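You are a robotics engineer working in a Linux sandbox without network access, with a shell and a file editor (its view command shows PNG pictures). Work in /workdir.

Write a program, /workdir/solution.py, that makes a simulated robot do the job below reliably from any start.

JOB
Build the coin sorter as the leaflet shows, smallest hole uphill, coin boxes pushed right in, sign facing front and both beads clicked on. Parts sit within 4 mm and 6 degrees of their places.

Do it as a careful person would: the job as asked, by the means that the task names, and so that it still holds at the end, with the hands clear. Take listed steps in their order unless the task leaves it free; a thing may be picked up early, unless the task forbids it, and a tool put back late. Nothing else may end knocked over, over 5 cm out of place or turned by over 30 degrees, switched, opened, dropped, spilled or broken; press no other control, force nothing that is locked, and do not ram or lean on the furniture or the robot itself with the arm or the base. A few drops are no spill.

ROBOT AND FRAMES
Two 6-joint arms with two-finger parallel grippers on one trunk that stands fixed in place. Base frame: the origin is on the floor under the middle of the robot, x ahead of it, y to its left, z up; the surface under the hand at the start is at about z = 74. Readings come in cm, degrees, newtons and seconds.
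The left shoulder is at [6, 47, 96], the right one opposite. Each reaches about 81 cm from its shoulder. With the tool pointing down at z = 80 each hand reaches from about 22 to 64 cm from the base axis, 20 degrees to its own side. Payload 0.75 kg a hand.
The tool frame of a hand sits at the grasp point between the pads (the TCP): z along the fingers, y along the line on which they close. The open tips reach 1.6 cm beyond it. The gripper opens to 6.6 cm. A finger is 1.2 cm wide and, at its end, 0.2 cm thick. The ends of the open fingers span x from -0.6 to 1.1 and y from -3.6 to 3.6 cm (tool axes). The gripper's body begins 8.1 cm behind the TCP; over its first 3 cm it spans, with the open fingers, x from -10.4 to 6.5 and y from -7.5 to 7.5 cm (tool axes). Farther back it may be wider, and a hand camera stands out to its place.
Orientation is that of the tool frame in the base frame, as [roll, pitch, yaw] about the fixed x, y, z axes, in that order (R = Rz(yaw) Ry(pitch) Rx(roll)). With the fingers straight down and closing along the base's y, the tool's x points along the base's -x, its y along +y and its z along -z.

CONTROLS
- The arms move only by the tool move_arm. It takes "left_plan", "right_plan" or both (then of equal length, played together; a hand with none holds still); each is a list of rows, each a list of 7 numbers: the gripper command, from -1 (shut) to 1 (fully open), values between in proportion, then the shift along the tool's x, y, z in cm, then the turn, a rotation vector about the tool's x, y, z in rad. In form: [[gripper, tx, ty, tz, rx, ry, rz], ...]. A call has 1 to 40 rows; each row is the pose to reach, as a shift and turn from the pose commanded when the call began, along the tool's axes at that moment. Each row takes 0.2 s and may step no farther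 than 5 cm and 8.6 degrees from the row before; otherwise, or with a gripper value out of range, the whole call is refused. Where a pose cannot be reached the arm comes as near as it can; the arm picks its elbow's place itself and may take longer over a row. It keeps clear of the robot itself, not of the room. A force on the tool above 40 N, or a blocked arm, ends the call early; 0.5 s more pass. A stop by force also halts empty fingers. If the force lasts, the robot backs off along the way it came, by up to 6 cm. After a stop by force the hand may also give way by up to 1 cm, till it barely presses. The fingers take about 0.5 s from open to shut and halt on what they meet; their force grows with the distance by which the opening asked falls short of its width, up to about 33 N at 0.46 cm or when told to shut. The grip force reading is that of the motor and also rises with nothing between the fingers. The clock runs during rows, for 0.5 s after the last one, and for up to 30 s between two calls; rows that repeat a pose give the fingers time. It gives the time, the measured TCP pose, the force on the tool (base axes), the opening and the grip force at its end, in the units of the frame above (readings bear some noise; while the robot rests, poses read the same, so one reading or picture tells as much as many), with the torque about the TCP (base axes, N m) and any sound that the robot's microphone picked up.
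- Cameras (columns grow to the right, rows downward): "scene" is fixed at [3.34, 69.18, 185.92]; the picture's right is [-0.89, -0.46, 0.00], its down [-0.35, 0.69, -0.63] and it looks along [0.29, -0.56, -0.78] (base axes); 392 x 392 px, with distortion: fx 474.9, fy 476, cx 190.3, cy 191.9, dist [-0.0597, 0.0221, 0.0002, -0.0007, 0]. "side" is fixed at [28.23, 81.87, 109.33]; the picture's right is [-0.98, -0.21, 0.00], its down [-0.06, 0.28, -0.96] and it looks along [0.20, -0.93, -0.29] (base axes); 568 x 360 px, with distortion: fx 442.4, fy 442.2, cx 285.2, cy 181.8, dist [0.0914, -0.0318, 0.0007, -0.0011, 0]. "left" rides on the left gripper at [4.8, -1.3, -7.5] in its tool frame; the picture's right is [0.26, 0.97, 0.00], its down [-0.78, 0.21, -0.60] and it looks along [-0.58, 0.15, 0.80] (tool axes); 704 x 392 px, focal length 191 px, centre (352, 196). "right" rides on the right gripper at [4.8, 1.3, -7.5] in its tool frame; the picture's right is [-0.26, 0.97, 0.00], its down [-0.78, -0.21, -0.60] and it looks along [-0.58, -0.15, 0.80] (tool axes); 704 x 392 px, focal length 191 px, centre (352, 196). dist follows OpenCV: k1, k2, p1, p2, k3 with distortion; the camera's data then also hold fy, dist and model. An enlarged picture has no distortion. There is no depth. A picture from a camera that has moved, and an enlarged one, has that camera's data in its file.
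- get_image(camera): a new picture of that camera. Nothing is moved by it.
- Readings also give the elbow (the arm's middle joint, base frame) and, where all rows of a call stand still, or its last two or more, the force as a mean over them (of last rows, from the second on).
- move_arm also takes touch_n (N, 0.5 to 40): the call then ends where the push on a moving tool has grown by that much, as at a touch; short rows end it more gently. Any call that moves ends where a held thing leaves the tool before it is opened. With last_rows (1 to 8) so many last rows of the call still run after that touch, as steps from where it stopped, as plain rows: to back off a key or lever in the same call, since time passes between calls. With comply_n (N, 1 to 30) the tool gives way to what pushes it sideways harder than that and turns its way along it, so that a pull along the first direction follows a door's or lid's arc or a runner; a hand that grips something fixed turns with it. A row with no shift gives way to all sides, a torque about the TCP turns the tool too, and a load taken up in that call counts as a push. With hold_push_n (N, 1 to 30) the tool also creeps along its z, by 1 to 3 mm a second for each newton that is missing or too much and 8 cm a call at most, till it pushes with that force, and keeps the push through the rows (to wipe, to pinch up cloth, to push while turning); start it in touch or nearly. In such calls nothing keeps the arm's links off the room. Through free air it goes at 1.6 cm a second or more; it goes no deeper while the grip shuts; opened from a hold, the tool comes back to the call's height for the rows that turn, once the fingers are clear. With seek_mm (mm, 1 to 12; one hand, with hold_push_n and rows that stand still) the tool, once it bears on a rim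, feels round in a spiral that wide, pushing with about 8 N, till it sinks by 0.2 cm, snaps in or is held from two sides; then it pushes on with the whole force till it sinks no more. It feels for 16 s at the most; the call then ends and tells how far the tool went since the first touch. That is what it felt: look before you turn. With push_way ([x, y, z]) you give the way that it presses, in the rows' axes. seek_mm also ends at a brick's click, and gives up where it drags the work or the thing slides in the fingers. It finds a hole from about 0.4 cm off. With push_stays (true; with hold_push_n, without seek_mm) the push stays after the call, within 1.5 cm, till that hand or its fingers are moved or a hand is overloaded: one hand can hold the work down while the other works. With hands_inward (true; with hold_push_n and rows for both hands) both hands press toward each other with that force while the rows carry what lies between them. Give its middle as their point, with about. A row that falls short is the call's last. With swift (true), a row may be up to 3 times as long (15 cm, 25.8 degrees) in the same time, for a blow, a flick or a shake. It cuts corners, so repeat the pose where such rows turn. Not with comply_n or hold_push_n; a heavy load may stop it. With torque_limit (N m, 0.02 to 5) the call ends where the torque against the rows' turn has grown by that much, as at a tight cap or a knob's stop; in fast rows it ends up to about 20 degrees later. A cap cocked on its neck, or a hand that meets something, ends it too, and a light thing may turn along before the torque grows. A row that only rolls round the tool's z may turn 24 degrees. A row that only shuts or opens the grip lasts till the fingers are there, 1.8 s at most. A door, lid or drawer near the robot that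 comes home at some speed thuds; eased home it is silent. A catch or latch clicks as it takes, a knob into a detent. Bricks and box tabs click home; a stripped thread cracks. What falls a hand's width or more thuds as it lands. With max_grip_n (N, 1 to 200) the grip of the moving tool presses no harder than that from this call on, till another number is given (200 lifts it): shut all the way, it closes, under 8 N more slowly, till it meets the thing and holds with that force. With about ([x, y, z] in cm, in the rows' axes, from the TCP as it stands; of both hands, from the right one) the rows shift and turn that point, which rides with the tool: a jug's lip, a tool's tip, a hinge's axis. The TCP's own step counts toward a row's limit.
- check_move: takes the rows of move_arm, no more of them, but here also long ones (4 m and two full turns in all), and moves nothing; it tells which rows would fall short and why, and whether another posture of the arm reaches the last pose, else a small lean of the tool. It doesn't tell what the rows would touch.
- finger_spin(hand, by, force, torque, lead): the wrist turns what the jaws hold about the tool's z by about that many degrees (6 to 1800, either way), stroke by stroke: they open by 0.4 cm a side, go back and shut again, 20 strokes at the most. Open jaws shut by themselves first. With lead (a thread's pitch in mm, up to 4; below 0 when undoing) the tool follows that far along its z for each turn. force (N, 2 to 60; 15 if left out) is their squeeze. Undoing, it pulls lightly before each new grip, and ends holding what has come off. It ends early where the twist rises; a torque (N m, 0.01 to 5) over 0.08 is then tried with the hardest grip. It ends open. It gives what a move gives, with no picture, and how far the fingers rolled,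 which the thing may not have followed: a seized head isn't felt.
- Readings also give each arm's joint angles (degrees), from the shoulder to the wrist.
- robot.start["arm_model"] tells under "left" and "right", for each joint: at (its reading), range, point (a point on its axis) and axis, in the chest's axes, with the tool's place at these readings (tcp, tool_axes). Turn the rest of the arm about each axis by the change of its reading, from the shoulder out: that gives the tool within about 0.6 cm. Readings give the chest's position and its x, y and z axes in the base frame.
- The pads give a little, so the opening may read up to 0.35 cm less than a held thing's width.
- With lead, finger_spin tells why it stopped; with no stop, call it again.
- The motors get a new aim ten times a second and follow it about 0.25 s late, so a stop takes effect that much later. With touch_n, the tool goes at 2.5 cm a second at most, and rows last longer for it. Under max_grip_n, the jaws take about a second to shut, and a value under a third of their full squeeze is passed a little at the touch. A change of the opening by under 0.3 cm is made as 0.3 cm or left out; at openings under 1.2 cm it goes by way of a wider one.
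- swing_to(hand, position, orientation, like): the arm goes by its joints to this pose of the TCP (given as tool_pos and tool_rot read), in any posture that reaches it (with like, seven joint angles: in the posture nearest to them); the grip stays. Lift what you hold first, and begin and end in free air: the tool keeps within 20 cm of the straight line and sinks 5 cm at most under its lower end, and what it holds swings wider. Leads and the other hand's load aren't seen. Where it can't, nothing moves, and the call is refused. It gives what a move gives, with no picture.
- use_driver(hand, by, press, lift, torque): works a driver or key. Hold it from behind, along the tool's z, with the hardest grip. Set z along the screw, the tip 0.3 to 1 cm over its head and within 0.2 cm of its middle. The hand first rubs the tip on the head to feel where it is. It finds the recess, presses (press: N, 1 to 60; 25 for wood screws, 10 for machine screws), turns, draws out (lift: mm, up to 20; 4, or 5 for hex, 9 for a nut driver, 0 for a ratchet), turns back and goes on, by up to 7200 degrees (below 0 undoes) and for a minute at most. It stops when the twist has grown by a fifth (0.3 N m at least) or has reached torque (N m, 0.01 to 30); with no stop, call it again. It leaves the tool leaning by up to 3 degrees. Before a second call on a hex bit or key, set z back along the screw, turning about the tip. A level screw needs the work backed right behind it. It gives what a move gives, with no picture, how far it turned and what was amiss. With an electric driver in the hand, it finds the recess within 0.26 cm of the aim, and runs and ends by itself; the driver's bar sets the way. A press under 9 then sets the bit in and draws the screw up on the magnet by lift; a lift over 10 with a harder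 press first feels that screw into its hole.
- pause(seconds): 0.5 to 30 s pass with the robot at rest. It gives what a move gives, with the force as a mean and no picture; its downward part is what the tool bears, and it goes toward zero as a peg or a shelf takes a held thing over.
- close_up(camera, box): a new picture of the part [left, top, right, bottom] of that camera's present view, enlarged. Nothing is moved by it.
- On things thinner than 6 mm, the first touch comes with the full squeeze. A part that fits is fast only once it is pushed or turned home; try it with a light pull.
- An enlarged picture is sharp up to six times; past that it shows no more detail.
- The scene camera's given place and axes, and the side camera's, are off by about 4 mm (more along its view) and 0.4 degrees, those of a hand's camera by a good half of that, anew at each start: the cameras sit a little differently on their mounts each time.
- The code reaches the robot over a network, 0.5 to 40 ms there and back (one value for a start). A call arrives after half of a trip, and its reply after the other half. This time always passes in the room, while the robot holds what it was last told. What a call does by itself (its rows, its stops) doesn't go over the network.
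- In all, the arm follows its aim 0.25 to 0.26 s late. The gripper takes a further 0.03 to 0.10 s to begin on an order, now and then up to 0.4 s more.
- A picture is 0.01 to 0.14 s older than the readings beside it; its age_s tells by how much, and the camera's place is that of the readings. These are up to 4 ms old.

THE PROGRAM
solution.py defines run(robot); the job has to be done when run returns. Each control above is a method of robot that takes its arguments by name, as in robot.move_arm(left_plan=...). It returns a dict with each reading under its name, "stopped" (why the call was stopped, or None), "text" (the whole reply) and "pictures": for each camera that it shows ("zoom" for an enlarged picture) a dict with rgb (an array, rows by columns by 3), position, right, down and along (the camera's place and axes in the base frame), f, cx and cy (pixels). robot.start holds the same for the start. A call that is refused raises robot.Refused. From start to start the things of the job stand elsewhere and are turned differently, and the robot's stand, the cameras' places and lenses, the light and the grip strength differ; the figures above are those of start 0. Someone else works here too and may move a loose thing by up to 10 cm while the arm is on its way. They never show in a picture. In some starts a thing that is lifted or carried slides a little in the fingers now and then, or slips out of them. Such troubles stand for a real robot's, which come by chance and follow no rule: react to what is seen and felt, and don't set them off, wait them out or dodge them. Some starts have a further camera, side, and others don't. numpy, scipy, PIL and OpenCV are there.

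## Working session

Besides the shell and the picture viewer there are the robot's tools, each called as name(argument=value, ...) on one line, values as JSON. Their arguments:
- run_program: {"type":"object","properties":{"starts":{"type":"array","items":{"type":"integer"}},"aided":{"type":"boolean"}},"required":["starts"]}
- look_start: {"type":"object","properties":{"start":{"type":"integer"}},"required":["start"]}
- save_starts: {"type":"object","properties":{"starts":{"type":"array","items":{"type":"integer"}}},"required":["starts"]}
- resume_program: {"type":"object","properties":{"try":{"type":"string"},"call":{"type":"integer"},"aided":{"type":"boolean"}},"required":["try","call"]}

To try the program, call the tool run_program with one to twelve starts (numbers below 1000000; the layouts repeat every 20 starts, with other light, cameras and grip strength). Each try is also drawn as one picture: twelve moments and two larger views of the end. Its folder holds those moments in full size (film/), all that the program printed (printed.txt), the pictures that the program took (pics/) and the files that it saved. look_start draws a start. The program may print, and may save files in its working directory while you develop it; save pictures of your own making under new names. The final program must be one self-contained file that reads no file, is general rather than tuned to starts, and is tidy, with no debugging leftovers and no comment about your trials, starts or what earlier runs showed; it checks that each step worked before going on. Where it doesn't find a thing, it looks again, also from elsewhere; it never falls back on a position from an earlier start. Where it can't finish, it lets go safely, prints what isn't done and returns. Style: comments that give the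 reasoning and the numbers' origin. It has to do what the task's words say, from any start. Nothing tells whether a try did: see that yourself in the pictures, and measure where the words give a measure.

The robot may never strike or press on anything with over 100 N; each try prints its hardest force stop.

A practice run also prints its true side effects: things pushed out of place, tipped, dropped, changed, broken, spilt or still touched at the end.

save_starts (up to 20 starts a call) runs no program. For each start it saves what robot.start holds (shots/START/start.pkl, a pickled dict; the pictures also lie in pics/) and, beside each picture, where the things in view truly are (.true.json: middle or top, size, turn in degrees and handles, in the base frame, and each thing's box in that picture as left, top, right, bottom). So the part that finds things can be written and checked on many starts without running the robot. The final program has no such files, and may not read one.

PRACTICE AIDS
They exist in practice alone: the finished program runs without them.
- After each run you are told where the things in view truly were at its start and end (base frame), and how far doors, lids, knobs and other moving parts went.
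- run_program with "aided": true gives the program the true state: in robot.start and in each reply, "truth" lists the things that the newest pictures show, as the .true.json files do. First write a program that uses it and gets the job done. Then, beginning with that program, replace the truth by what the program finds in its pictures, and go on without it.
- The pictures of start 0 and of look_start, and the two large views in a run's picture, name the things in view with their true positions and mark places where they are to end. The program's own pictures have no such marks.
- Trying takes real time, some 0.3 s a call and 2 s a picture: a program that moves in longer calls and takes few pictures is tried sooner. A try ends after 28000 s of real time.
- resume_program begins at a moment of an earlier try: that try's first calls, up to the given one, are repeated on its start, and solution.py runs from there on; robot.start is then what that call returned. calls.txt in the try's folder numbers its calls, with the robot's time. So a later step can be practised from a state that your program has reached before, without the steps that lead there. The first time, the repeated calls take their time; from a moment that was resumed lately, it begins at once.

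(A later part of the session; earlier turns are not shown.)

```bash
cd /workdir; cat src/40_chain.py src/45_arm.py src/48_kit.py
```

```text
# --------------------------------------------------------------------------------------
# The arms.
# --------------------------------------------------------------------------------------


class Chain:
    """The geometry of one arm, from robot.start["arm_model"]. Joint angles are in rad."""

    def __init__(self, model, chest):
        self.live = np.flatnonzero(norm(model["axis"], axis=1) > 0.5)
        axes = np.array(model["axis"])[self.live] @ chest[:3, :3].T
        self.axes = axes / norm(axes, axis=1, keepdims=True)
        self.points = apply(chest, np.array(model["point"])[self.live])
        self.at = np.array(model["at"])[self.live] * DEG
        self.range = np.array(model["range"])[self.live] * DEG
        self.tool = chest @ pose(model["tcp"], Rotation.from_matrix(np.array(model["tool_axes"]).T).as_matrix())
        self.shoulder, elbow, wrist = self.points[[1, 2, 4]]
        self.length = norm(elbow - self.shoulder) + norm(wrist - elbow)
        self.hand_length = norm(self.tool[:3, 3] - wrist)

    def forward(self, q):
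        """The tool's pose, its twist (base axes, about the TCP) for a turn of each joint, and the joints' places."""
        R, p, axes, points = np.eye(3), np.zeros(3), np.empty((6, 3)), np.empty((6, 3))
        for k in range(6):
            axes[k], points[k] = R @ self.axes[k], R @ self.points[k] + p
            R = R @ cv2.Rodrigues(self.axes[k] * (q[k] - self.at[k]))[0]
            p = points[k] - R @ self.points[k]
        T = pose(p, R) @ self.tool
        return T, np.r_[np.cross(axes, T[:3, 3] - points).T, axes.T], points

    def solve(self, T, q):
        """The joint angles near q that give the tool pose T, or None."""
        scale = np.array([1, 1, 1, 20, 20, 20])
        for _ in range(25):
            here, J, _ = self.forward(q)
            gap, J = difference(T, here) * scale, J * scale[:, None]
            if norm(gap) < 2e-3:
                return q
            step = np.linalg.solve(J.T @ J + 0.01 * np.eye(6), J.T @ gap)
            q = q + step * min(1, 0.4 / norm(step))
        return None

    def posture(self, T):
        """The joint angles for T with the elbow up and the wrist bent downward, as at the start, or None."""
        q = np.array([40, 20, 90, 0, 60, 40]) * DEG
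        begin = self.forward(q)[0]
        for share in (0.35, 0.7, 1):
            q = self.solve(nudged(begin, share * difference(T, begin)), q)
            if q is None:
                return None
        if q[4] < 0:
            q = q * [1, 1, 1, 1, -1, 1] + [0, 0, 0, np.pi, 0, np.pi]
        return (q + np.pi) % (2 * np.pi) - np.pi

    def easy(self, q):
        """Whether q is well within the ranges and away from a straight wrist, where the arm would thrash."""
        return (q is not None and np.all(q > self.range[:, 0] + 5 * DEG) and np.all(q < self.range[:, 1] - 5 * DEG)
                and q[4] > 15 * DEG)

    def stretch(self, T):
        """How far the wrist is from the shoulder at tool pose T."""
        return norm(T[:3, 3] - self.hand_length * T[:3, 2] - self.shoulder)
class Trouble(Exception):
    """A step did not go as meant; it may be tried again."""


DOWN = turn("y", 180)                 # fingers straight down, closing along y
PINCH = np.array([0.35, 0, 0.9])      # the middle of the patch on which the tapered fingers bear, in tool axes
OPENING = 6.6
STRETCH = 58.8                        # farthest wrist from the shoulder that is planned; the arm ends at 60.6

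# From slow sweeps of each joint: how far it trails its command by friction, and its stiffness in N cm per rad.
FRICTION = np.array([0.14, 0.85, 0.38, 0.16, 0.18, 0.15]) * DEG
STIFFNESS = np.array([5.0, 2.1, 5.5, 2.5, 2.5, 0.5]) * 100 / DEG
# How far the joints may truly lie from their readings; together this makes the 2 to 6 degrees that are stated.
JOINT_DOUBT = np.array([0.7, 0.8, 0.8, 2.0, 2.5, 2.0]) * DEG


def grip_pose(point, lean, yaw=0.0):
    """The tool pose that pinches a point. At yaw 0 it closes along y and points down and, by lean, along +x."""
    return shift(*point) @ turn("z", yaw) @ turn("y", -lean) @ DOWN @ shift(*-PINCH)


def axes_pose(position, *axes):
    return pose(position, Rotation.from_matrix(np.array(axes).T).as_matrix())


class Arm:
    """One arm. It keeps apart the pose that is commanded, the one that is read, and the true one (self.hand)."""

    def __init__(self, robot, name):
        self.robot, self.name, self.other, self.held = robot, name, None, None
        self.side = 1 if name == "left" else -1
        start = robot.start
        self.chain = Chain(start["arm_model"][name], axes_pose(start["chest position"], *start["chest axes"]))
        self.hand = Frame(name + " hand", shape=hand_shape(-1.3 * self.side))
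        self.fingers = [Frame("finger", self.hand, shape=finger_shape(side)) for side in (-1, 1)]
        self.pads = Frame("pads", self.hand, shift(*PINCH))   # what is held hangs on this frame
        self.links = [Frame("link", shape=plain_block((-3.5, 3.5), (-3.5, 3.5), (-3, 33))) for _ in range(2)]
        self.sightings, self.weights = [], None
        self.read(start)
        picture = start["pictures"][name]
        camera = axes_pose(picture["position"], picture["right"], picture["down"], picture["along"])
        self.camera = Frame("camera", self.hand, inv(self.reading) @ camera)
        self.wide = View(picture["rgb"], picture["f"], picture["cx"], picture["cy"], self.camera)
        self.grip, self.trail, self.heading = 1.0, np.zeros(6), np.zeros(6)
        self.forget_aim()

    # ---- where the hand truly is

    def read(self, reply):
        turned = Rotation.from_euler("xyz", reply[self.name + "_tool_rot"], degrees=True)
        self.reading = pose(reply[self.name + "_tool_pos"], turned.as_matrix())
        # The joint readings are rounded to 0.1 degree, a millimetre at the hand; the tool's pose is finer.
        coarse = np.array(reply[self.name + "_joint angles"])[self.chain.live] * DEG
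        fine = self.chain.solve(self.reading, coarse)
        self.q = coarse if fine is None else fine
        self.opening = reply[self.name + "_grip_width"]
        self.hand.put(nudged(self.reading, self.error(self.q)))
        for finger, side in zip(self.fingers, (-1, 1)):
            finger.local = shift(y=side * self.opening / 2)
        joints = self.chain.forward(self.q)[2][[1, 2, 4]]
        for link, a, b in zip(self.links, joints, joints[1:]):
            link.put(pose(a, Rotation.align_vectors([b - a], [[0, 0, 1]])[0].as_matrix()))

    def kinship(self, q, J):
        """How the hand's error at posture q goes together with that at each sighting (a Gaussian process)."""
        postures, jacobians = (np.array([s[k] for s in self.sightings]) for k in (0, 1))
        alike = np.exp(-np.sum((postures - q) ** 2, 1) / (2 * 0.6 ** 2))[:, None, None]
        joints = J * JOINT_DOUBT ** 2 @ jacobians.transpose(0, 2, 1)
        return np.hstack((0.75 + 0.25 * alike) * joints + alike * np.diag(slack(0.3, 0.4) ** 2))

    def error(self, q):
        """The twist from the read to the true pose at posture q, as the sightings so far suggest."""
        return self.kinship(q, self.chain.forward(q)[1]) @ self.weights if self.sightings else np.zeros(6)

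    def sighted(self):
        """Takes the hand's pose, just fitted to a picture, as true. The newest sighting is met exactly."""
        self.sightings = [s for s in self.sightings if norm(s[0] - self.q) > 8 * DEG][-30:]
        self.sightings.append((self.q, self.chain.forward(self.q)[1], difference(self.hand.world(), self.reading)))
        noise = np.r_[np.tile(slack(0.15, 0.25), len(self.sightings) - 1), slack(0.005, 0.01)]
        K = np.vstack([self.kinship(q, J) for q, J, _ in self.sightings]) + np.diag(noise ** 2)
        self.weights = np.linalg.solve(K, np.concatenate([s[2] for s in self.sightings]))

    def strangeness(self):
        """From 0 at a posture that was sighted to 1 at one that is 30 degrees or more from all of them."""
        return min([norm(s[0] - self.q) / (30 * DEG) for s in self.sightings] + [1])

    def true_pose(self, q):
        return nudged(self.chain.forward(q)[0], self.error(q))

    def joints_for(self, T, near=None):
        """The joint readings at which the hand is truly at T, or None."""
        q = self.chain.posture(T) if near is None else near
        for _ in range(2):
            q = None if q is None else self.chain.solve(nudged(T, -self.error(q)), q)
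        return q

    # ---- moving

    def friction_and_sag(self, q):
        """The shoulder's friction and sag grow with the hand's distance from it (measured at 30 and 52 cm)."""
        beyond = norm((self.chain.forward(q)[0][:3, 3] - self.chain.shoulder)[:2]) - 30
        shoulder = np.array([0, DEG, 0, 0, 0, 0])
        return FRICTION + 0.014 * beyond * shoulder, -(0.5 + 0.02 * beyond) * shoulder

    def forget_aim(self):
        """At the start and after a stop, the commanded pose is only known to be one that holds the arm here."""
        self.aim_q = self.q + self.friction_and_sag(self.q)[1]
        self.aim, self.trail = self.chain.forward(self.aim_q)[0], np.zeros(6)

    def send(self, poses, **options):
        """Plays commanded poses as rows, with further rows between them where a step would be too long."""
        steps, last = [], self.aim
        for T in poses:
            gap = difference(T, last)
            count = int(max(norm(gap[:3]) / 4.5, norm(gap[3:]) / (7.5 * DEG))) + 1
            steps += [nudged(last, gap * k / count) for k in range(1, count + 1)]
            last = T
        for first in range(0, len(steps), 20):   # 20 rows turn by 150 degrees at most, so their vectors stay unique
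            rows = [[self.grip, *to_twist(inv(self.aim) @ T).tolist()] for T in steps[first:first + 20]]
            try:
                reply = self.robot.move_arm(**{self.name + "_plan": rows}, **options)
            except self.robot.Refused as refusal:
                raise Trouble(f"a move was refused: {refusal}") from refusal
            self.aim = steps[first:first + 20][-1]
            self.read(reply)
            self.other.read(reply)
            if reply["stopped"]:
                self.forget_aim()
                raise Trouble(f"the {self.name} arm was stopped: {reply['stopped']}")

    def follow(self, path, push=None, learn=0.0):
        """Goes through joint readings, each joint being led by its friction in the way that it is to move.

        push: a force (N, base axes) that the hand is to bear on with. learn: how much of the miss at the end is
        put down to the command; only for moves through free air.
        """
        poses, reached = [], self.q
        for n, q in enumerate(path):
            friction, sag = self.friction_and_sag(q)
            moves = np.abs(q - reached) > 0.04 * DEG
            self.heading = np.where(moves, np.sign(q - reached), 0.6 * np.sign(self.heading))
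            lead = sag + self.trail + friction * self.heading
            if n == 0:   # the friction is taken up before anything is to move
                poses.append(self.chain.forward(reached + lead + self.yielding(reached, push, 0.5))[0])
            reached = np.where(moves, q, reached)
            self.aim_q = q + lead + self.yielding(q, push, 1)
            poses.append(self.chain.forward(self.aim_q)[0])
        self.send(poses + poses[-1:])
        miss = path[-1] - self.q
        self.trail = self.trail + learn * np.where((np.abs(self.heading) == 1) | (np.abs(miss) > 0.1 * DEG), miss, 0)

    def yielding(self, q, push, share):
        return 0 if push is None else share * self.chain.forward(q)[1][:3].T @ push / STIFFNESS

    def line(self, T, step, start=None):
        """Joint readings along the straight line from the hand's true pose to T."""
        start, q, path = self.hand.world() if start is None else start, self.q, []
        gap = difference(T, start)
        count = int(max(norm(gap[:3]), norm(gap[3:]) * 25) / step) + 1
        for k in range(1, count + 1):
            q = self.joints_for(nudged(start, gap * k / count), q)
            if q is None:
                raise Trouble(f"the {self.name} arm cannot reach")
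            path.append(q)
        return path

    def move(self, T, step=1.0, **how):
        self.follow(self.line(T, step), **how)

    def miss(self, T, point):
        """How far a point (tool axes) lies from where the hand's pose T would put it, along the base axes."""
        return apply(self.hand.world(), point) - apply(T, point)

    def settle(self, T, point, within, axes=np.eye(3), tries=8):
        """Brings a point (tool axes) to where the pose T puts it, within so much along each of the axes' columns.

        A move lands with a scatter of about half a millimetre, so it is repeated until one lands well.
        """
        for _ in range(tries):
            if (np.all(np.abs(self.miss(T, point) @ axes) < within)
                    and norm(difference(T, self.hand.world())[3:]) < 0.6 * DEG):
                return
            self.move(T, learn=0.45)

    def set_opening(self, width, **options):
        self.grip = float(np.clip(2 * width / OPENING - 1, -1, 1))
        self.send([self.aim] * 2, **options)

    def shut(self, squeeze):
        self.set_opening(0, max_grip_n=squeeze)
        for _ in range(4):   # under a limit the fingers shut slowly
            before = self.opening
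            self.send([self.aim])
            if abs(self.opening - before) < 0.03:
                break

    # ---- looking

    def picture(self, points=None, margin=0.0):
        """A picture from the hand's camera: the whole, or enlarged round some points with a margin in cm."""
        size = np.array([self.wide.width, self.wide.height])
        if points is not None:
            seen = apply(inv(self.camera.world()), points)
            pixels, rim = self.wide.project(seen), margin * self.wide.f / np.maximum(seen[:, 2:], 3)
            low, high = np.clip((pixels - rim).min(0), 0, size), np.clip((pixels + rim).max(0), 0, size)
            share = max(np.max((high - low) / size), 1 / 6)   # there is no more detail past six times
        if points is None or share > 0.8:
            picture = self.robot.get_image(camera=self.name)["pictures"][self.name]
        else:
            corner = np.clip((low + high - share * size) / 2, 0, size - share * size)
            box = np.r_[corner, corner + share * size].astype(int).tolist()
            picture = self.robot.close_up(camera=self.name, box=box)["pictures"]["zoom"]
        return View(picture["rgb"], picture["f"], picture["cx"], picture["cy"], self.camera)

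    def find_camera(self):
        """The camera sits some millimetres off its stated place; the outline of the fingers tells how.

        At a single opening, a finger's inner edge can pass for its outline, so three are fitted together.
        """
        sights = []
        for width in (1.6, 4.0, OPENING):
            self.set_opening(width)
            fingers = [Frame("finger", self.hand, finger.local, finger.shape) for finger in self.fingers]
            sights.append((self.picture(), fingers, fingers))
        stated = self.camera.local.copy()
        fit = Fit(sights, {self.camera: slack(0.25, 0.25)}).search([self.camera], keep=6)
        dbg("camera", tw(difference(self.camera.local, stated)), fit.agreement())
        if fit.agreement()[0] < 0.7:
            self.camera.local = stated
        return fit.agreement()[0] >= 0.7
# --------------------------------------------------------------------------------------
# Where each part is packed, where it belongs, and how it is handled.
# --------------------------------------------------------------------------------------

ROUND = tuple(range(0, 360, 15))


@dataclass
class Spot:
    """A place for a part on a tray or on the board."""
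    support: Frame
    local: np.ndarray
    engage: float = 0.3         # how far from there the part first meets what guides or holds it
    way: tuple = (0, 0, -1)     # the way in

    def world(self):
        return self.support.world() @ self.local

    def outward(self, distance):
        return -distance * self.support.world()[:3, :3] @ self.way

    def turned(self, degrees):
        return replace(self, local=self.local @ turn("z", degrees))


@dataclass
class Handling:
    kind: str
    width: float                # between the fingers
    points: list                # where it may be pinched, best first
    leans: range                # how far the tool may lean from the vertical, best first
    yaw: float                  # 0: the fingers close along the part's y; 90: along its x
    turns: tuple                # turns about z that leave it the same
    tip: tuple                  # the point that goes in first
    within: tuple               # how near that point has to be to the way in, along the board's x, y and z
    push: float = 4.0           # newtons with which it is pressed home
    gap: float = 2.4            # how much wider than the part the fingers open
    squeeze: float = 200.0      # newtons of grip at most; 200 is no limit


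class Part(Frame):
    def __init__(self, name, shape, how, packed, home):
        super().__init__(name, packed.support, packed.local, shape)
        self.how, self.packed, self.home, self.spot = how, packed, home, packed


def kit(left, right, board):
    """All parts in the leaflet's order, from the left and the right tray to the board."""
    how = Handling("wall", CARD, [(0, y, 3.4) for y in (0, -2.5, -5)], range(20, 55, 5), 90, (0, 180),
                   (0, 0, -TAB), (0.03, 0.12, 0.15))
    parts = [Part("stop wall", wall_shape(), how, Spot(right, shift(0, 0, 0.6 + TAB), TAB),
                  Spot(board, shift(WALL_X, 0, 0), TAB))]

    # From right to left, so that the slots that both arms reach stay free for passing ribs on.
    for k, y in ((4, 5), (3, 0), (2, -10), (1, 10), (0, -5)):
        how = Handling("rib", CARD, [(x, 0, rib_top(k) - 2.4) for x in (0, -1.2)], range(25, 60, 5), 0, (0, 180),
                       (0, 0, -TAB), (0.12, 0.03, 0.15))
        parts.append(Part(f"rib {k + 1}", rib_shape(k), how, Spot(left, shift(11, y, 0.6 + TAB), TAB),
                          Spot(board, shift(0, rib_y(k), 0), TAB)))

    # The ramp lies on the downhill edges of the beds, and its low end is left 1 mm short of the stop.
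    how = Handling("ramp", 3.8, [(0, y, 0.45) for y in (0.9, 1.5, -4.0)], range(10, 55, 5), 90, (0,),
                   (0, 0, 0), (0.05, 0.08, 0.15), push=2.0, gap=2.0, squeeze=20.0)
    home = shift(0, 1.78, rib_top(2) - 1 + SLOPE * (1.78 + CARD / 2)) @ turn("x", TILT)
    parts.append(Part("ramp", ramp_shape(), how, Spot(right, shift(-5.5, 0, 1.2), 1.0), Spot(board, home, 1.1)))

    how = Handling("rail", CARD, [(0, y, 3.05 + SLOPE * y) for y in (0, -2.6, -5.2, -7.8)], range(20, 60, 5), 90, (0,),
                   (0, 0, 0), (0.05, 0.08, 0.2), gap=1.8)
    for name, x, side in (("back rail", 10.6, 1), ("front rail", 15.4, -1)):
        parts.append(Part(name, rail_shape(), how, Spot(right, shift(x, -0.85, 4.62), 3.2),
                          Spot(board, shift(side * RAIL_X, 0, rib_top(2) - NOTCH), 2 * NOTCH)))

    how = Handling("block", 4.4, [(0, 0, 1.3)], range(10, 50, 5), 0, (0, 180), (0, 0, 0), (0.05, 0.05, 0.15),
                   push=2.0, gap=1.6, squeeze=20.0)
    parts.append(Part("slot block", block_shape(), how, Spot(left, shift(-11.8, 6, FLOOR) @ turn("z", 90), 1.0),
                      Spot(board, shift(0, SEAT_Y, rib_top(2) - NOTCH + SEAT_Z - 0.6), 0.8)))

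    # The boxes are thin and a full grip crushes them. The green one goes first: its place on the tray is the nearest
    # to the right arm. Each starts 4.5 mm above the board, half of the room that the rail leaves in the lowest bay.
    how = Handling("box", 1.8, [(-5.6, 0, 1.7)], range(30, 60, 5), 0, (0,), (4.5, 0, 0), (0.2, 0.05, 0.15),
                   push=1.0, gap=1.4, squeeze=8.0)
    for colour, bay, y in (("green", 2, -10.2), ("blue", 3, 3.4), ("yellow", 1, 10.2), ("red", 0, -3.4)):
        home = Spot(board, shift(WALL_X - CARD / 2 - 4.5, rib_y(bay + 0.5), 0), 9.35, (0.999, 0, -0.048))
        parts.append(Part(colour + " box", box_shape(), how, Spot(left, shift(-0.4, y, FLOOR), 1.0), home))

    how = Handling("post", 0.8, [(0, 0, 15.5), (0, 0, 17)], range(45, 85, 5), 0, ROUND, (0, 0, 0), (0.05, 0.05, 0.15))
    for name, side in (("left post", 1), ("right post", -1)):
        parts.append(Part(name, post_shape(), how, Spot(right, shift(20.5, -5 * side, FLOOR), 3.4),
                          Spot(board, shift(POST_X, side * POST_Y, 0), 3.4)))

    how = Handling("sign", 1.6, [(0, y, 2.8) for y in (0, -2, -4.5, -5.5)], range(10, 65, 5), 90, (0,),
                   (0, 0, 0), (0.07, 0.07, 0.2), push=2.0)
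    parts.append(Part("sign", sign_shape(), how, Spot(right, shift(5, 0, FLOOR), 1.0),
                      Spot(board, shift(POST_X, 0, COLLAR), POST_LENGTH - COLLAR)))

    how = Handling("bead", 1.8, [(0, 0, 1.1)], range(50, 10, -5), 0, ROUND, (0, 0, 0), (0.04, 0.04, 0.15), push=25.0)
    for name, side, y in (("right bead", -1, -9), ("left bead", 1, -3)):
        home = Spot(board, shift(POST_X, side * POST_Y, COLLAR + SIGN_HEIGHT), POST_LENGTH - COLLAR - SIGN_HEIGHT)
        parts.append(Part(name, bead_shape(), how, Spot(left, shift(-11.8, y, FLOOR), 1.0), home))
    return parts
```

```bash
cd /workdir; cat src/50_scene.py src/60_steps.py
```

```text
# --------------------------------------------------------------------------------------
# The table with all that is on it: keeping clear of it, and finding it in pictures.
# --------------------------------------------------------------------------------------


class Obstacles:
    """The boxes round some frames' shapes, for distances to points."""

    def __init__(self, frames, wide_berth=()):
        boxes = [(frame.world(), low, high) for frame in frames for low, high in frame.shape.bounds]
        boxes += [(frame.world(), low - 1.5, high + 1.5) for frame in wide_berth for low, high in frame.shape.bounds]
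        self.axes = np.array([T[:3, :3] for T, _, _ in boxes])
        self.middles = np.array([apply(T, (low + high) / 2) for T, low, high in boxes])
        self.halves = np.array([(high - low) / 2 for _, low, high in boxes])

    def distances(self, points, which=slice(None)):
        beyond = np.abs((points - self.middles[which, None]) @ self.axes[which]) - self.halves[which, None]
        return norm(np.maximum(beyond, 0), axis=2) + np.minimum(beyond.max(2), 0)

    def clearance(self, points, enough=4.0):
        middle = (points.min(0) + points.max(0)) / 2
        near = self.distances(middle[None])[:, 0] < norm(points - middle, axis=1).max() + enough
        return min(self.distances(points, near).min(), enough) if near.any() else enough


def finger_skin(arm, opening):
    return np.vstack([f.shape.skin + [0, side * opening / 2, 0] for f, side in zip(arm.fingers, (-1, 1))])


def swept(arm, poses):
    """The room that a hand takes up at some poses."""
    return Obstacles([Frame("hand", None, T @ inv(arm.hand.world()) @ frame.world(), frame.shape)
                      for T in poses for frame in (arm.hand, *arm.fingers)])


def watching_pose(target, azimuth, elevation, distance, ahead):
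    """The tool pose whose camera sees a target in the given direction, 'ahead' degrees ahead of the fingers' axis."""
    way = apply(turn("z", azimuth) @ turn("y", elevation), (1, 0, 0))
    return shift(*(target - distance * way)) @ turn("z", azimuth) @ turn("y", elevation + ahead - 90) @ DOWN @ shift(
        -4.8, 0, 7.5)


class Scene:
    def __init__(self, robot):
        self.left, self.right = self.arms = Arm(robot, "left"), Arm(robot, "right")
        self.left.other, self.right.other = self.right, self.left
        # Until they are found, the trays and the board are put in the middle of the part of the table where each
        # is searched for: ahead of the left arm, of the robot's middle and of the right arm.
        self.left_tray = Frame("left tray", None, shift(47, 20, TABLE), left_tray_shape())
        self.right_tray = Frame("right tray", None, shift(40, -40, TABLE), right_tray_shape())
        self.board = Frame("board", None, shift(50, -10, TABLE + BOARD), board_shape())
        self.parts = kit(self.left_tray, self.right_tray, self.board)
        # The robot's own stand, and the back of the table from 5 cm behind the left tray, where the leaflet leans.
        self.room = [Frame("table", None, None, plain_block((18, 120), (-120, 120), (0, TABLE))),
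                     Frame("stand", None, None, plain_block((-30, 18), (-70, 70), (79.5, 83.3))),
                     Frame("back", self.left_tray, None, plain_block((21.5, 60), (-50, 20), (0, 12))),
                     Frame("back", self.left_tray, None, plain_block((26, 60), (-50, 20), (12, 30)))]

    def things(self):
        return [self.left_tray, self.right_tray, self.board, *self.parts]

    def on(self, support):
        return [thing for thing in self.things() if support in thing.chain()]

    # ---- moving among things

    def obstacles(self, arm, but=None, other_arm=True):
        frames = [thing for thing in self.things() if thing is not but and arm.hand not in thing.chain()]
        other = [arm.other.hand, *arm.other.fingers, *arm.other.links] if other_arm else []
        return Obstacles(frames + self.room, other)

    def travel(self, arm, goal):
        """Takes the hand, with what it holds, to a true pose: up and back as far as need be, across, and down."""
        end = arm.joints_for(goal)
        if not arm.chain.easy(end):
            raise Trouble(f"the {arm.name} arm cannot reach")
        obstacles, start = self.obstacles(arm), arm.hand.world()
        skins = [arm.hand.shape.skin, finger_skin(arm, arm.opening)]
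        if arm.held:
            skins.append(apply(inv(start) @ arm.held.world(), arm.held.shape.skin))
        skin = np.vstack(skins)
        ends = [(apply(T, skin), obstacles.clearance(apply(T, skin))) for T in (start, goal)]

        def length(a, b):
            return 45 * norm((a - b)[:3]) + 20 * norm((a - b)[3:])   # about the hand's way in cm

        def shortfall(a, b):
            """3 cm of room are wanted, except near the ends, where there may not be so much."""
            worst = 0
            for q in np.linspace(a, b, int(length(a, b) / 2.5) + 2):
                points = apply(arm.true_pose(q), skin)
                wanted = min([3.0] + [room - 0.3 + 0.2 * norm(points - at, axis=1).max() for at, room in ends])
                worst = max(worst, wanted - obstacles.clearance(points))
            return worst

        def waypoints(T, q):
            inward = np.r_[(arm.chain.shoulder - T[:3, 3])[:2], 0]
            found = [(q, 0)]
            for up, back in ((4, 0), (9, 0), (3, 8), (9, 6), (15, 3), (15, 12), (21, 8), (21, 18)):
                above = shift(*(back * inward / norm(inward) + [0, 0, up])) @ T
                via = arm.joints_for(above, q) if arm.chain.stretch(above) < STRETCH else None
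                if arm.chain.easy(via):
                    found.append((via, shortfall(q, via)))
            return found

        best = shortfall(arm.q, end), [end]
        if best[0] > 0:
            routes = itertools.product(waypoints(start, arm.q), waypoints(goal, end))
            for (a, bad_a), (b, bad_b) in sorted(routes, key=lambda r: length(arm.q, r[0][0]) + length(
                    r[0][0], r[1][0]) + length(r[1][0], end)):
                if max(bad_a, bad_b) < best[0]:
                    best = min(best, (max(bad_a, bad_b, shortfall(a, b)), [a, b, end]), key=lambda found: found[0])
        if best[0] > 2:
            raise Trouble(f"the {arm.name} arm finds no free way")
        # Each leg starts and ends slowly, since the arm follows a quarter of a second late and would cut corners.
        path = []
        for a, b in zip([arm.q] + best[1], best[1]):
            if length(a, b) > 0:
                count = int(length(a, b) / 2.6) + 3
                path += [a + (b - a) * (1 - np.cos(np.pi * k / count)) / 2 for k in range(1, count + 1)]
        arm.follow(path or [end], learn=0.8)

    def park(self, arm):
        """Takes a hand back toward its shoulder, high above its tray."""
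        self.travel(arm, grip_pose((34, 33 * arm.side, TABLE + 27), 15, -10 * arm.side))

    def make_way(self, arm, poses):
        """Parks the other hand if it is near any of this hand's coming poses."""
        other = arm.other
        skin = apply(other.hand.world(), np.vstack([other.hand.shape.skin, finger_skin(other, other.opening)]))
        if swept(arm, poses).clearance(skin, 6) < 6:
            self.park(other)

    def watch(self, arm, target, azimuths, elevations, distance, ahead, keep_off=None):
        """Sends a hand to the first pose with a view of the target that it can take with room to spare."""
        obstacles = self.obstacles(arm)
        skin = np.vstack([arm.hand.shape.skin, finger_skin(arm, OPENING)])
        for elevation, azimuth in itertools.product(elevations, azimuths):
            T = watching_pose(target, azimuth, elevation, distance, ahead)
            points = apply(T, skin)
            if (arm.chain.stretch(T) < STRETCH - 2 and obstacles.clearance(points) >= 4
                    and (keep_off is None or keep_off.clearance(points, 7) >= 7) and arm.chain.easy(arm.joints_for(T))):
                if norm(difference(T, arm.hand.world()) / slack(2, 5)) > 1:
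                    self.travel(arm, T)
                if not arm.held and arm.grip < 1:
                    arm.set_opening(OPENING)
                return True
        return False

    # ---- looking

    def sight(self, arm, counted, points=None, margin=0.0):
        """A new picture, with all that may hide things in it and the things whose edges count."""
        drawn = self.things() + arm.fingers + [arm.other.hand, *arm.other.fingers, *arm.other.links]
        return arm.picture(points, margin), drawn, counted

    def bearing(self, arm, support, points, margin):
        """Finds a hand's true pose from a picture of a tray or the board with what stands on it."""
        strange = arm.strangeness()
        sight = self.sight(arm, self.on(support), points, margin + 2 * strange)
        before = arm.hand.local.copy(), support.local.copy()
        # The trays and the board lie loose, and each part that is drawn out or set in may shift them a little.
        fit = Fit([sight], {arm.hand: slack(0.2 + 0.7 * strange, 0.4 + 2 * strange),
                            support: slack((0.15, 0.15, 0), (0, 0, 0.4))})
        if strange > 0.3 or fit.refine().agreement()[0] < 0.7:
            arm.hand.local, support.local = before[0].copy(), before[1].copy()
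            fit.search([arm.hand])
        share, total = fit.agreement()
        self.report("bearing", fit)
        if share < 0.5 or total < 60:
            arm.hand.local, support.local = before
            return None
        return sight

    def report(self, what, fit):
        pass

    def find_support(self, arm, support, spread, turned=5):
        """Searches the table for a tray or the board, from one side after another."""
        believed = support.local.copy()
        middle = apply(support.world(), support.shape.middle)
        outward = np.arctan2(*(middle - arm.chain.shoulder)[1::-1]) / DEG
        for azimuth, elevation, distance in ((outward / 2, 58, 36), (outward, 50, 42), (0, 68, 40), (outward / 2, 45, 34)):
            if not self.watch(arm, middle, (azimuth, azimuth * 0.5, azimuth * 1.5), (elevation, elevation + 8), distance, 14):
                continue
            before = arm.hand.local.copy()
            drawn = self.on(support)
            sight = arm.picture(), drawn + arm.fingers, drawn
            doubt = 0.4 + 0.6 * arm.strangeness()
            fit = Fit([sight], {support: slack((spread, spread, 0), (0, 0, turned)), arm.hand: slack(doubt, 2.4 * doubt)})
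            share, total = fit.search([support, arm.hand], count=8000, keep=5).agreement()
            self.report("find " + support.name, fit)
            if share > 0.55 and total > 100:
                arm.sighted()
                return
            support.local, arm.hand.local = believed.copy(), before
        raise Trouble(f"the {support.name} was not found")

    def survey(self):
        for arm in self.arms:
            raised = shift(z=max(0, TABLE + 28 - arm.hand.world()[2, 3])) @ arm.hand.world()   # well above the posts
            if arm.chain.stretch(raised) < STRETCH:
                arm.move(raised, step=2, learn=0.8)
            arm.find_camera()
        # Both arms see the board, which ties together what each finds on its own side.
        self.find_support(self.right, self.right_tray, 7)
        self.find_support(self.right, self.board, 7)
        self.find_support(self.left, self.board, 0.3, 0.7)
        self.find_support(self.left, self.left_tray, 7)
# --------------------------------------------------------------------------------------
# Choosing the arm, the grip and, where neither arm reaches both ends, a place to pass a part on.
# --------------------------------------------------------------------------------------

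BACK = 6.0    # the hand looks from this far back along its fingers before it takes hold, and after it has let go
HOVER = 1.4   # a part is drawn out this far past what holds it, and first looked at this far short of what guides it


@dataclass
class Plan:
    arm: Arm
    grip: np.ndarray      # the tool's pose in the part's frame
    source: Spot          # both are turned to the side of the part that is taken for its front
    target: Spot
    cost: float


class Planner(Scene):
    def end_cost(self, arm, part, obstacles, spot, grip):
        """What speaks against holding a part so at one end of its way; infinite if it cannot be done."""
        hold, away = spot.world() @ grip, spot.outward(spot.engage + HOVER)
        poses = hold, hold @ shift(z=-BACK), shift(*away) @ hold
        if max(arm.chain.stretch(T) for T in poses) > STRETCH + 1.5:
            return np.inf
        fingers = finger_skin(arm, min(part.how.width + part.how.gap, OPENING))
        between = [*poses, hold @ shift(z=-BACK / 2), shift(*away / 2) @ hold]
        finger_room = min(obstacles.clearance(apply(T, fingers)) for T in between)
        body_room = min(obstacles.clearance(apply(T, arm.hand.shape.skin)) for T in between)
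        if finger_room < 0.1 or body_room < 0.6:
            return np.inf
        first = arm.joints_for(hold)
        postures = [first] + [arm.joints_for(T, first) for T in poses[1:] if first is not None]
        if not all(arm.chain.easy(q) for q in postures):
            return np.inf
        stretch = max(arm.chain.stretch(arm.chain.forward(q)[0]) for q in postures)
        if stretch > STRETCH:
            return np.inf
        bend = min(q[4] for q in postures) / DEG
        return (0.15 * max(0, stretch - 53) ** 2 + 8 * max(0, 0.6 - finger_room) + 2 * max(0, 2.2 - body_room) ** 2
                + 0.1 * max(0, 30 - bend))

    def plan(self, arm, part, source, target):
        """The best way for one arm to bring a part from one spot to another, or None."""
        how, obstacles, best = part.how, self.obstacles(arm, but=part, other_arm=False), None
        body = Obstacles([Frame("body", shape=arm.hand.shape)])

        def best_side(spot, grip):
            return min(((self.end_cost(arm, part, obstacles, spot.turned(t), grip), spot.turned(t)) for t in how.turns),
                       key=lambda option: option[0])

        for (i, point), (j, lean) in itertools.product(enumerate(how.points), enumerate(how.leans)):
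            grip, liking = grip_pose(point, lean, how.yaw), 1.0 * i + 0.3 * j
            if best and liking >= best.cost or body.clearance(apply(inv(grip), part.shape.skin)) < 0.5:
                continue
            take = best_side(source, grip)
            if take[0] < np.inf:
                put = best_side(target, grip)
                if liking + take[0] + put[0] < (best.cost if best else np.inf):
                    best = Plan(arm, grip, take[1], put[1], liking + take[0] + put[0])
        return best

    def rests(self, part):
        """Free spots where one arm may leave a part for the other."""
        alike = [other for other in self.parts if other.how.kind == part.how.kind]
        spots = [other.home for other in alike if other is not part and part.how.kind in ("rib", "box")]
        if part.how.kind == "box":
            spots.append(alike[0].packed)
        if part.how.kind == "bead":
            spots.append(Spot(self.board, shift(0, SEAT_Y + 1.2, rib_top(2) - NOTCH + SEAT_Z + 1.8)))
        return [spot for spot in spots if all(norm((spot.world() - other.world())[:3, 3]) > 3 for other in alike)]

    def next_leg(self, part):
        """The plan that brings a part home, or else to a rest from which the other arm can."""
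        here = replace(part.spot, local=part.local)
        options = [(plan.cost, plan) for plan in (self.plan(arm, part, here, part.home) for arm in self.arms) if plan]
        relay = 8   # a relay is worth about as much as a very stretched arm
        if not options or min(cost for cost, _ in options) > relay:
            for rest, arm in itertools.product(self.rests(part), self.arms):
                first = self.plan(arm, part, here, rest)
                second = first and self.plan(arm.other, part, rest, part.home)
                if second:
                    options.append((first.cost + second.cost + relay, first))
        if not options:
            raise Trouble(f"no arm can bring the {part.name} to its place")
        return min(options, key=lambda option: option[0])[1]
```

```bash
cd /workdir; cat src/70_work.py; echo ------; cat exp/hooks.py; echo -----; cat exp/e5.py; echo ----; cat dev/b.sh dev/p.sh dev/build.py dev/ov.py
```

```text
class Worker(Planner):
    # ---- taking hold

    def locate(self, arm, thing):
        """Finds, from one picture, where a hand truly is and how a thing stands on its tray or on the board."""
        support = thing.chain()[-1]
        sight = self.bearing(arm, support, apply(thing.world(), thing.shape.points), 4)
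        if sight is None:
            raise Trouble(f"the {support.name} is not where it was")
        before = thing.local.copy()
        fit = Fit([sight], {arm.hand: slack(0.2, 0.4), thing: slack((0.08, 0.08, 0.03), 1.0)}).refine(8)
        self.report("locate " + thing.name, fit)
        if fit.agreement([thing])[0] < 0.45:
            thing.local = before
            raise Trouble(f"the {thing.name} is not where it was")
        arm.sighted()

    def pinch(self, arm, thing, grip, width, gap, squeeze):
        """Shuts the fingers on a thing, with the tool at a pose given in the thing's frame."""
        self.make_way(arm, [thing.world() @ grip @ shift(z=-back) for back in (0, BACK)])
        arm.set_opening(width + gap)
        self.travel(arm, thing.world() @ grip @ shift(z=-BACK))
        for back in (2.5, 0):
            self.locate(arm, thing)
            arm.move(thing.world() @ grip @ shift(z=-back), step=0.8, learn=0.5)
        hold = thing.world() @ grip
        arm.settle(hold, PINCH, (0.2, 0.08, 0.2), hold[:3, :3], tries=4)
        dbg("pinch miss", arm.miss(hold, PINCH) @ hold[:3, :3])
        if norm(arm.miss(hold, PINCH)) > 0.6:
            arm.move(arm.hand.world() @ shift(z=-BACK))
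            raise Trouble(f"the hand does not get to the {thing.name}")
        before = arm.hand.world()
        arm.shut(squeeze)
        dbg("opening", arm.opening, "moved", tw(to_twist(inv(before) @ arm.hand.world())))
        if not width - 0.35 < arm.opening < width + 0.2:
            arm.set_opening(width + gap)
            arm.move(arm.hand.world() @ shift(z=-BACK))
            raise Trouble(f"the fingers did not shut on the {thing.name}")

    def shift_board(self, goal):
        arm, board = self.right, self.board
        grip = grip_pose((POST_X, -POST_Y, 2.2), 50)
        self.pinch(arm, board, grip, 2.2, 3, 200)
        arm.move(goal @ grip, step=0.6)
        board.local = goal
        arm.set_opening(5.2)
        arm.move(arm.hand.world() @ shift(z=-BACK))
        fit = Fit([self.sight(arm, [board, self.right_tray, self.left_tray])], {board: slack((1, 1, 0), (0, 0, 8)), arm.hand: slack(.3, .6)})
        self.report("board moved", fit.search([board]))
        arm.sighted()
        dbg("board", tw(to_twist(board.local)))

    def take(self, plan, part):
        arm, how = plan.arm, part.how
        off = plan.source.outward(plan.source.engage + HOVER)
        part.local = plan.source.local.copy()
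        self.make_way(arm, [shift(*off) @ part.world() @ plan.grip])
        self.pinch(arm, part, plan.grip, how.width, how.gap, how.squeeze)
        # The fingers centre the part between them and turn it flat against their faces.
        arm.pads.local, arm.held = shift(*PINCH), part
        slip = to_twist(inv(arm.pads.world()) @ part.world() @ plan.grip @ shift(*PINCH))
        part.parent, part.local = arm.pads, from_twist(slip * [1, 0, 1, 0, 1, 0]) @ inv(plan.grip @ shift(*PINCH))
        arm.move(shift(*off) @ arm.hand.world(), step=0.6)
        dbg("lifted, opening", arm.opening)

    # ---- setting in

    def observe(self, arm, target, poses):
        """Sends the idle hand to where it sees a point from its own side, clear of the working hand's poses."""
        for distance in (30, 36, 44, 52):
            if self.watch(arm.other, target, arm.side * np.array([50, 65, 35, 80]), (40, 30, 50, 60), distance, 20,
                          swept(arm, poses)):
                return True
        return False

    def look_at_work(self, arm, part, spot, doubt):
        """Fits both hands and the part in the fingers to a picture from each hand."""
        region = np.vstack([apply(T, part.shape.points) for T in (part.world(), spot.world())])
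        counted = self.on(spot.support) + [part]
        sights, free = [], {}
        for eye in self.arms:
            sight = self.bearing(eye, spot.support, region, 3) if eye.strangeness() > 0.3 else self.sight(eye, counted, region, 3)
            if sight:
                sights.append((sight[0], sight[1], counted))
                free[eye.hand] = slack(0.15, 0.3)
        if arm.hand not in free:
            raise Trouble(f"the {spot.support.name} is not where it was")
        if part.how.kind in ("sign", "bead"):
            free.update({post: doubt * slack(0.02, (0.5, 0.5, 0)) for post in self.posts()})
        free[arm.pads] = doubt * slack((0.2, 0.06, 0.2), (0.8, 2.0, 0.8))
        fit = Fit(sights, free).refine(8)
        self.report("work " + part.name, fit)
        for eye in self.arms:
            if eye.hand in free:
                eye.sighted()
        return fit

    def posts(self):
        return [part for part in self.parts if part.how.kind == "post"]

    def goal(self, part, spot):
        """A spot as a pose in the room. The sign and the beads go by where the posts' tips are."""
        target = spot.local
        if part.how.kind in ("sign", "bead") and same_place(spot, part.home):
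            left, right = ((apply(post.local, (0, 0, POST_LENGTH)) - post.home.local[:3, 3]) * [1, 1, 0]
                           for post in self.posts())
            if part.how.kind == "sign":
                target = nudged(target, np.r_[(left + right) / 2, 0, 0, (right - left)[0] / (2 * POST_Y)])
            else:
                target = shift(*(left if target[1, 3] > 0 else right)) @ target
        return spot.support.world() @ target

    def seat(self, plan, part):
        arm, how, spot = plan.arm, part.how, plan.target
        axes = spot.support.world()[:3, :3]
        way, engage = axes @ spot.way, spot.engage

        def hand_at(short):
            return shift(*spot.outward(short)) @ self.goal(part, spot) @ inv(part.world()) @ arm.hand.world()

        def short_of_home():
            return (apply(self.goal(part, spot), how.tip) - apply(part.world(), how.tip)) @ way

        def tip():
            return apply(inv(arm.hand.world()) @ part.world(), how.tip)

        poses = [hand_at(engage + HOVER), hand_at(0), hand_at(0) @ shift(z=-BACK)]
        self.make_way(arm, poses)
        self.travel(arm, poses[0])
        if not self.observe(arm, apply(spot.world(), how.tip) + spot.outward(engage), poses):
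            dbg("no observer")
        self.look_at_work(arm, part, spot, 1)
        arm.move(hand_at(engage + 0.5), step=0.5, learn=0.5)
        self.look_at_work(arm, part, spot, 0.5)
        for attempt in range(8):
            arm.settle(hand_at(engage + 0.25), tip(), how.within, axes, tries=12)
            dbg("settled", arm.miss(hand_at(engage + 0.25), tip()) @ axes)
            for n, short in enumerate(np.linspace(engage, 0, int(engage / 1.5) + 2)[1:]):
                trail = arm.trail
                arm.move(hand_at(short), step=0.35, learn=0.4)
                dbg(" in", round(short, 2), arm.miss(hand_at(short), tip()) @ axes)
                if engage > 5 and n % 2 == 0 and short > 0:
                    self.look_at_work(arm, part, spot, 0.5)
                if short_of_home() > short + 0.45:
                    arm.trail = trail
                    break
            else:
                break
            arm.move(hand_at(engage + 0.5), step=0.5)
            self.look_at_work(arm, part, spot, 0.5)
        else:
            raise Trouble(f"the {part.name} does not go in")
        at_home = same_place(spot, part.home)
        arm.move(hand_at(0), push=way * (how.push if at_home else min(how.push, 2)))
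        dbg("pushed", arm.miss(hand_at(0), tip()) @ axes, "force", arm.robot.last[arm.name + "_wrist_force"])
        self.look_at_work(arm, part, spot, 1)
        dbg("seen", tw(difference(inv(spot.support.world()) @ part.world(), spot.local)))
        arm.move(arm.hand.world())
        part.parent, part.local, part.spot, arm.held = spot.support, inv(spot.support.world()) @ self.goal(part, spot), spot, None
        arm.set_opening(how.width + how.gap)
        arm.move(arm.hand.world() @ shift(z=-BACK), step=0.8)
        self.locate(arm, part)
        dbg("left at", tw(difference(part.local, spot.local)))

    def bring(self, part):
        while not same_place(part.spot, part.home):
            plan = self.next_leg(part)
            dbg("==", part.name, plan.arm.name, "lean", round(np.arccos(-plan.grip[2, 2]) / DEG), apply(plan.grip, PINCH), "to", plan.target.local[:3, 3])
            self.take(plan, part)
            self.seat(plan, part)
            checkpoint(self)


def same_place(a, b):
    return a.support is b.support and norm((a.local - b.local)[:3, 3]) < 0.1
------
import pickle,time,os
np.set_printoptions(precision=2,suppress=True,linewidth=200)
def overlay(view,drawn,counted,text=''):
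    view.render(drawn); im=view.rgb.copy()
    for fr in counted:
        e=view.edge_points(fr,6)
        if not len(e.points): continue
        px=view.pixel_of(apply(fr.world(),e.points)); pl,q=view.edge_candidates(e,3)
        hit=np.max(q*np.exp(-.5*((pl-np.sum(px*e.normal,1)[:,None])/1.2)**2),1)
        for p,h in zip(px,hit): cv2.circle(im,tuple(np.rint(p*16).astype(int)),14,(0,255,0) if h>.3 else (255,0,255),-1,cv2.LINE_AA,4)
    im=im[::-1,::-1].copy(); cv2.putText(im,text,(4,16),0,.55,(0,0,0),3); cv2.putText(im,text,(4,16),0,.55,(255,255,0)); return im
COUNT=[0]; PICKEY={}
def tw(t): return np.array2string(np.array(t)*[1,1,1,1/DEG,1/DEG,1/DEG],precision=2,suppress_small=True,max_line_width=200).replace('  ',' ')
def _report(self,what,fit):
    d=fit.departure().reshape(-1,6)
    print('  #%d %s %.2f/%d'%(COUNT[0],what,*fit.agreement()),*['%s%s'%(f.name[:7],tw(t)) for f,t in zip(fit.free,d)],*['%s %.2f/%d'%(f.name,*fit.agreement([f])) for f in fit.support if isinstance(f,Part) and (f in fit.free or f.parent in fit.free and f.parent.name=='pads')])
    for k,s in enumerate(fit.sights): cv2.imwrite('o%03d_%d.jpg'%(COUNT[0],k),overlay(*s,'#%d %s %.2f'%(COUNT[0],what,fit.agreement()[0]))[...,::-1],[1,85])
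    if not what.startswith('bearing'): pickle.dump(dict(what=what,views=[(PICKEY.get(id(v.rgb)),v.camera.world(),[(f.name,f.world()) for f in d],[f.name for f in c]) for v,d,c in fit.sights]),open('fit%03d.pkl'%COUNT[0],'wb'))
    COUNT[0]+=1
Scene.report=_report
def dbg(*a): print(*a)
class Counting:
    def __init__(s,robot,n=0): s.__dict__.update(r=robot,n=n,start=robot.start,Refused=robot.Refused,last=None)
    def __getattr__(s,name):
        f=getattr(s.r,name)
        def call(**k):
            s.__dict__['n']+=1; rep=f(**k); s.__dict__['last']=rep if 'clock' in rep else s.last
            for pic in rep.get('pictures',{}).values(): PICKEY[id(pic['rgb'])]=int(pic['rgb'][::7,::7].astype(int).sum())
            if 'heard' in rep['text'] or 'sound' in rep['text'] or 'click' in rep['text'] or rep.get('stopped'): print('   TEXT',s.n,[l for l in rep['text'].split('\n') if not l.startswith(('left','right','chest','clock','stops'))])
            return rep
        return call
def state_of(S):
    fr=S.things()+[f for a in S.arms for f in (a.hand,a.pads,a.camera)]
    return dict(frames=[(fr.index(f.parent) if f.parent else None,f.local.tolist()) for f in fr],
      arms=[dict(sightings=[[x.tolist() for x in s] for s in a.sightings],weights=a.weights.tolist(),aim=a.aim.tolist(),aim_q=a.aim_q.tolist(),trail=a.trail.tolist(),heading=a.heading.tolist(),grip=a.grip,held=S.parts.index(a.held) if a.held else None) for a in S.arms],n=S.left.robot.n,count=COUNT[0],spots=[(fr.index(p.spot.support),p.spot.local.tolist(),p.spot.engage,p.spot.way) for p in S.parts],extra=getattr(S,'extra',{}))
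def checkpoint(S):
    import json; n=S.left.robot.n; json.dump(state_of(S),open('state%04d.json'%n,'w')); print('-- checkpoint',n,'clock %.0f cpu %.0f'%(S.left.robot.last['clock'],time.process_time()))
def restore(cls,robot):
    st=STATE; R=Counting(robot,st['n']); now=robot.start
    first=dict(START0); first['pictures']={k:dict(v,rgb=np.zeros((392,704,3),'u1')) for k,v in first['pictures'].items()}; R.__dict__['start']=first
    S=cls(R); fr=S.things()+[f for a in S.arms for f in (a.hand,a.pads,a.camera)]
    for f,(p,l) in zip(fr,st['frames']): f.parent=None if p is None else fr[p]; f.local=np.array(l)
    for a,d in zip(S.arms,st['arms']):
        a.sightings=[tuple(np.array(x) for x in s) for s in d['sightings']]; a.grip=d['grip']; a.held=None if d['held'] is None else S.parts[d['held']]
        for k in ('weights','aim','aim_q','trail','heading'): setattr(a,k,np.array(d[k]))
        a.read(now)
    for p,(i,l,e,w) in zip(S.parts,st['spots']): p.spot=Spot(fr[i],np.array(l),e,w)
    COUNT[0]=st['count']; R.__dict__['last']=now; return S
def begin(cls,robot):
    if 'STATE' in globals(): return restore(cls,robot),True
    import json
    keep={k:v for k,v in robot.start.items() if k not in('pictures','text','truth')}
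    keep['pictures']={k:{a:b for a,b in v.items() if a!='rgb'} for k,v in robot.start['pictures'].items() if k in('left','right')}
    json.dump(keep,open('start.json','w'),default=lambda x:np.asarray(x).tolist())
    return cls(Counting(robot)),False
-----
def run(robot):
    S,resumed=begin(Worker,robot)
    try:
        if not resumed:
            S.survey(); checkpoint(S)
            if abs(S.board.local[0,3]-49.5)>1.2: S.shift_board(shift(49.5,S.board.local[1,3],TABLE+BOARD)); checkpoint(S)
        for p in S.parts[:UPTO]: S.bring(p)
        for a in S.arms: S.park(a)
    except Trouble as e: print('TROUBLE',e)
----
#!/bin/bash
# b.sh EXP UPTO [RUNDIR CALL]
cd /workdir; echo "UPTO=$2" > exp/_st.py
if [ -n "$3" ]; then d=$(ls -d runs/$3*); python3 - $d $4 >> exp/_st.py <<'PY'
import sys,json,glob
d,n=sys.argv[1],int(sys.argv[2]); st=d.split('_')[1]
print('STATE=',repr(json.load(open(d+'/state%04d.json'%n)))); print('START0=',repr(json.load(open(sorted(glob.glob('runs/*_%s/start.json'%st))[-1]))))
PY
fi
python3 dev/build.py exp/hooks.py,exp/_st.py,exp/$1.py 85
#!/bin/bash
grep -v -e '#.* bearing' -e '#.* locate' -e lifted -e '#.* work' -e '^opening' -e '^pushed' /workdir/runs/$1*/printed.txt | cut -c1-${2:-170}
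import sys,glob
# build.py [exp file] [last prefix]: concatenates the sources (and an experiment's run) into solution.py
fs=sorted(glob.glob('/workdir/src/[0-9]*.py'))
if len(sys.argv)>2: fs=[f for f in fs if f.split('/')[-1][:2]<=sys.argv[2]]
parts=[open(f).read().strip('\n') for f in fs]
if len(sys.argv)>1: parts+=[open(f).read() for f in sys.argv[1].split(',')]
open('/workdir/solution.py','w').write('\n\n\n'.join(parts).rstrip('\n')+'\n')
compile(open('/workdir/solution.py').read(),'solution.py','exec')
import sys,glob,cv2,numpy as np
# ov.py cols scale pattern...   (pattern: RUN_START:n,n or a-b)
cols,sc=int(sys.argv[1]),float(sys.argv[2]); fs=[]
for a in sys.argv[3:]:
    run,sel=a.split(':'); r,_,st=run.partition('_')
    for d in sorted(glob.glob('/workdir/runs/%03d_start%s'%(int(r),st or '*'))):
        for t in sel.split(','):
            if t[0]=='f': fs+=sorted(glob.glob(d+'/film/*'))[int(t[1:]):][:1]; continue
            if t[0]=='p': fs+=glob.glob(d+'/pics/%03d_*.png'%int(t[1:])); continue
            lo,_,hi=t.partition('-')
            for n in range(int(lo),int(hi or lo)+1): fs+=sorted(glob.glob(d+'/o%03d_*.jpg'%n))
ims=[cv2.imread(f) for f in fs]; ims=[cv2.resize(i[::-1,::-1] if '/pics/' in f and i.shape[1]==704 else i,None,fx=sc*392/i.shape[0],fy=sc*392/i.shape[0],interpolation=cv2.INTER_AREA if sc<1 else cv2.INTER_CUBIC) for i,f in zip(ims,fs)]
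h,w=max(i.shape[0] for i in ims),max(i.shape[1] for i in ims); W=np.zeros((h*((len(ims)+cols-1)//cols),w*cols,3),'u1')
for k,i in enumerate(ims): W[h*(k//cols):h*(k//cols)+i.shape[0],w*(k%cols):w*(k%cols)+i.shape[1]]=i
cv2.imwrite('/workdir/pics/a.png',W); print(len(ims))
```

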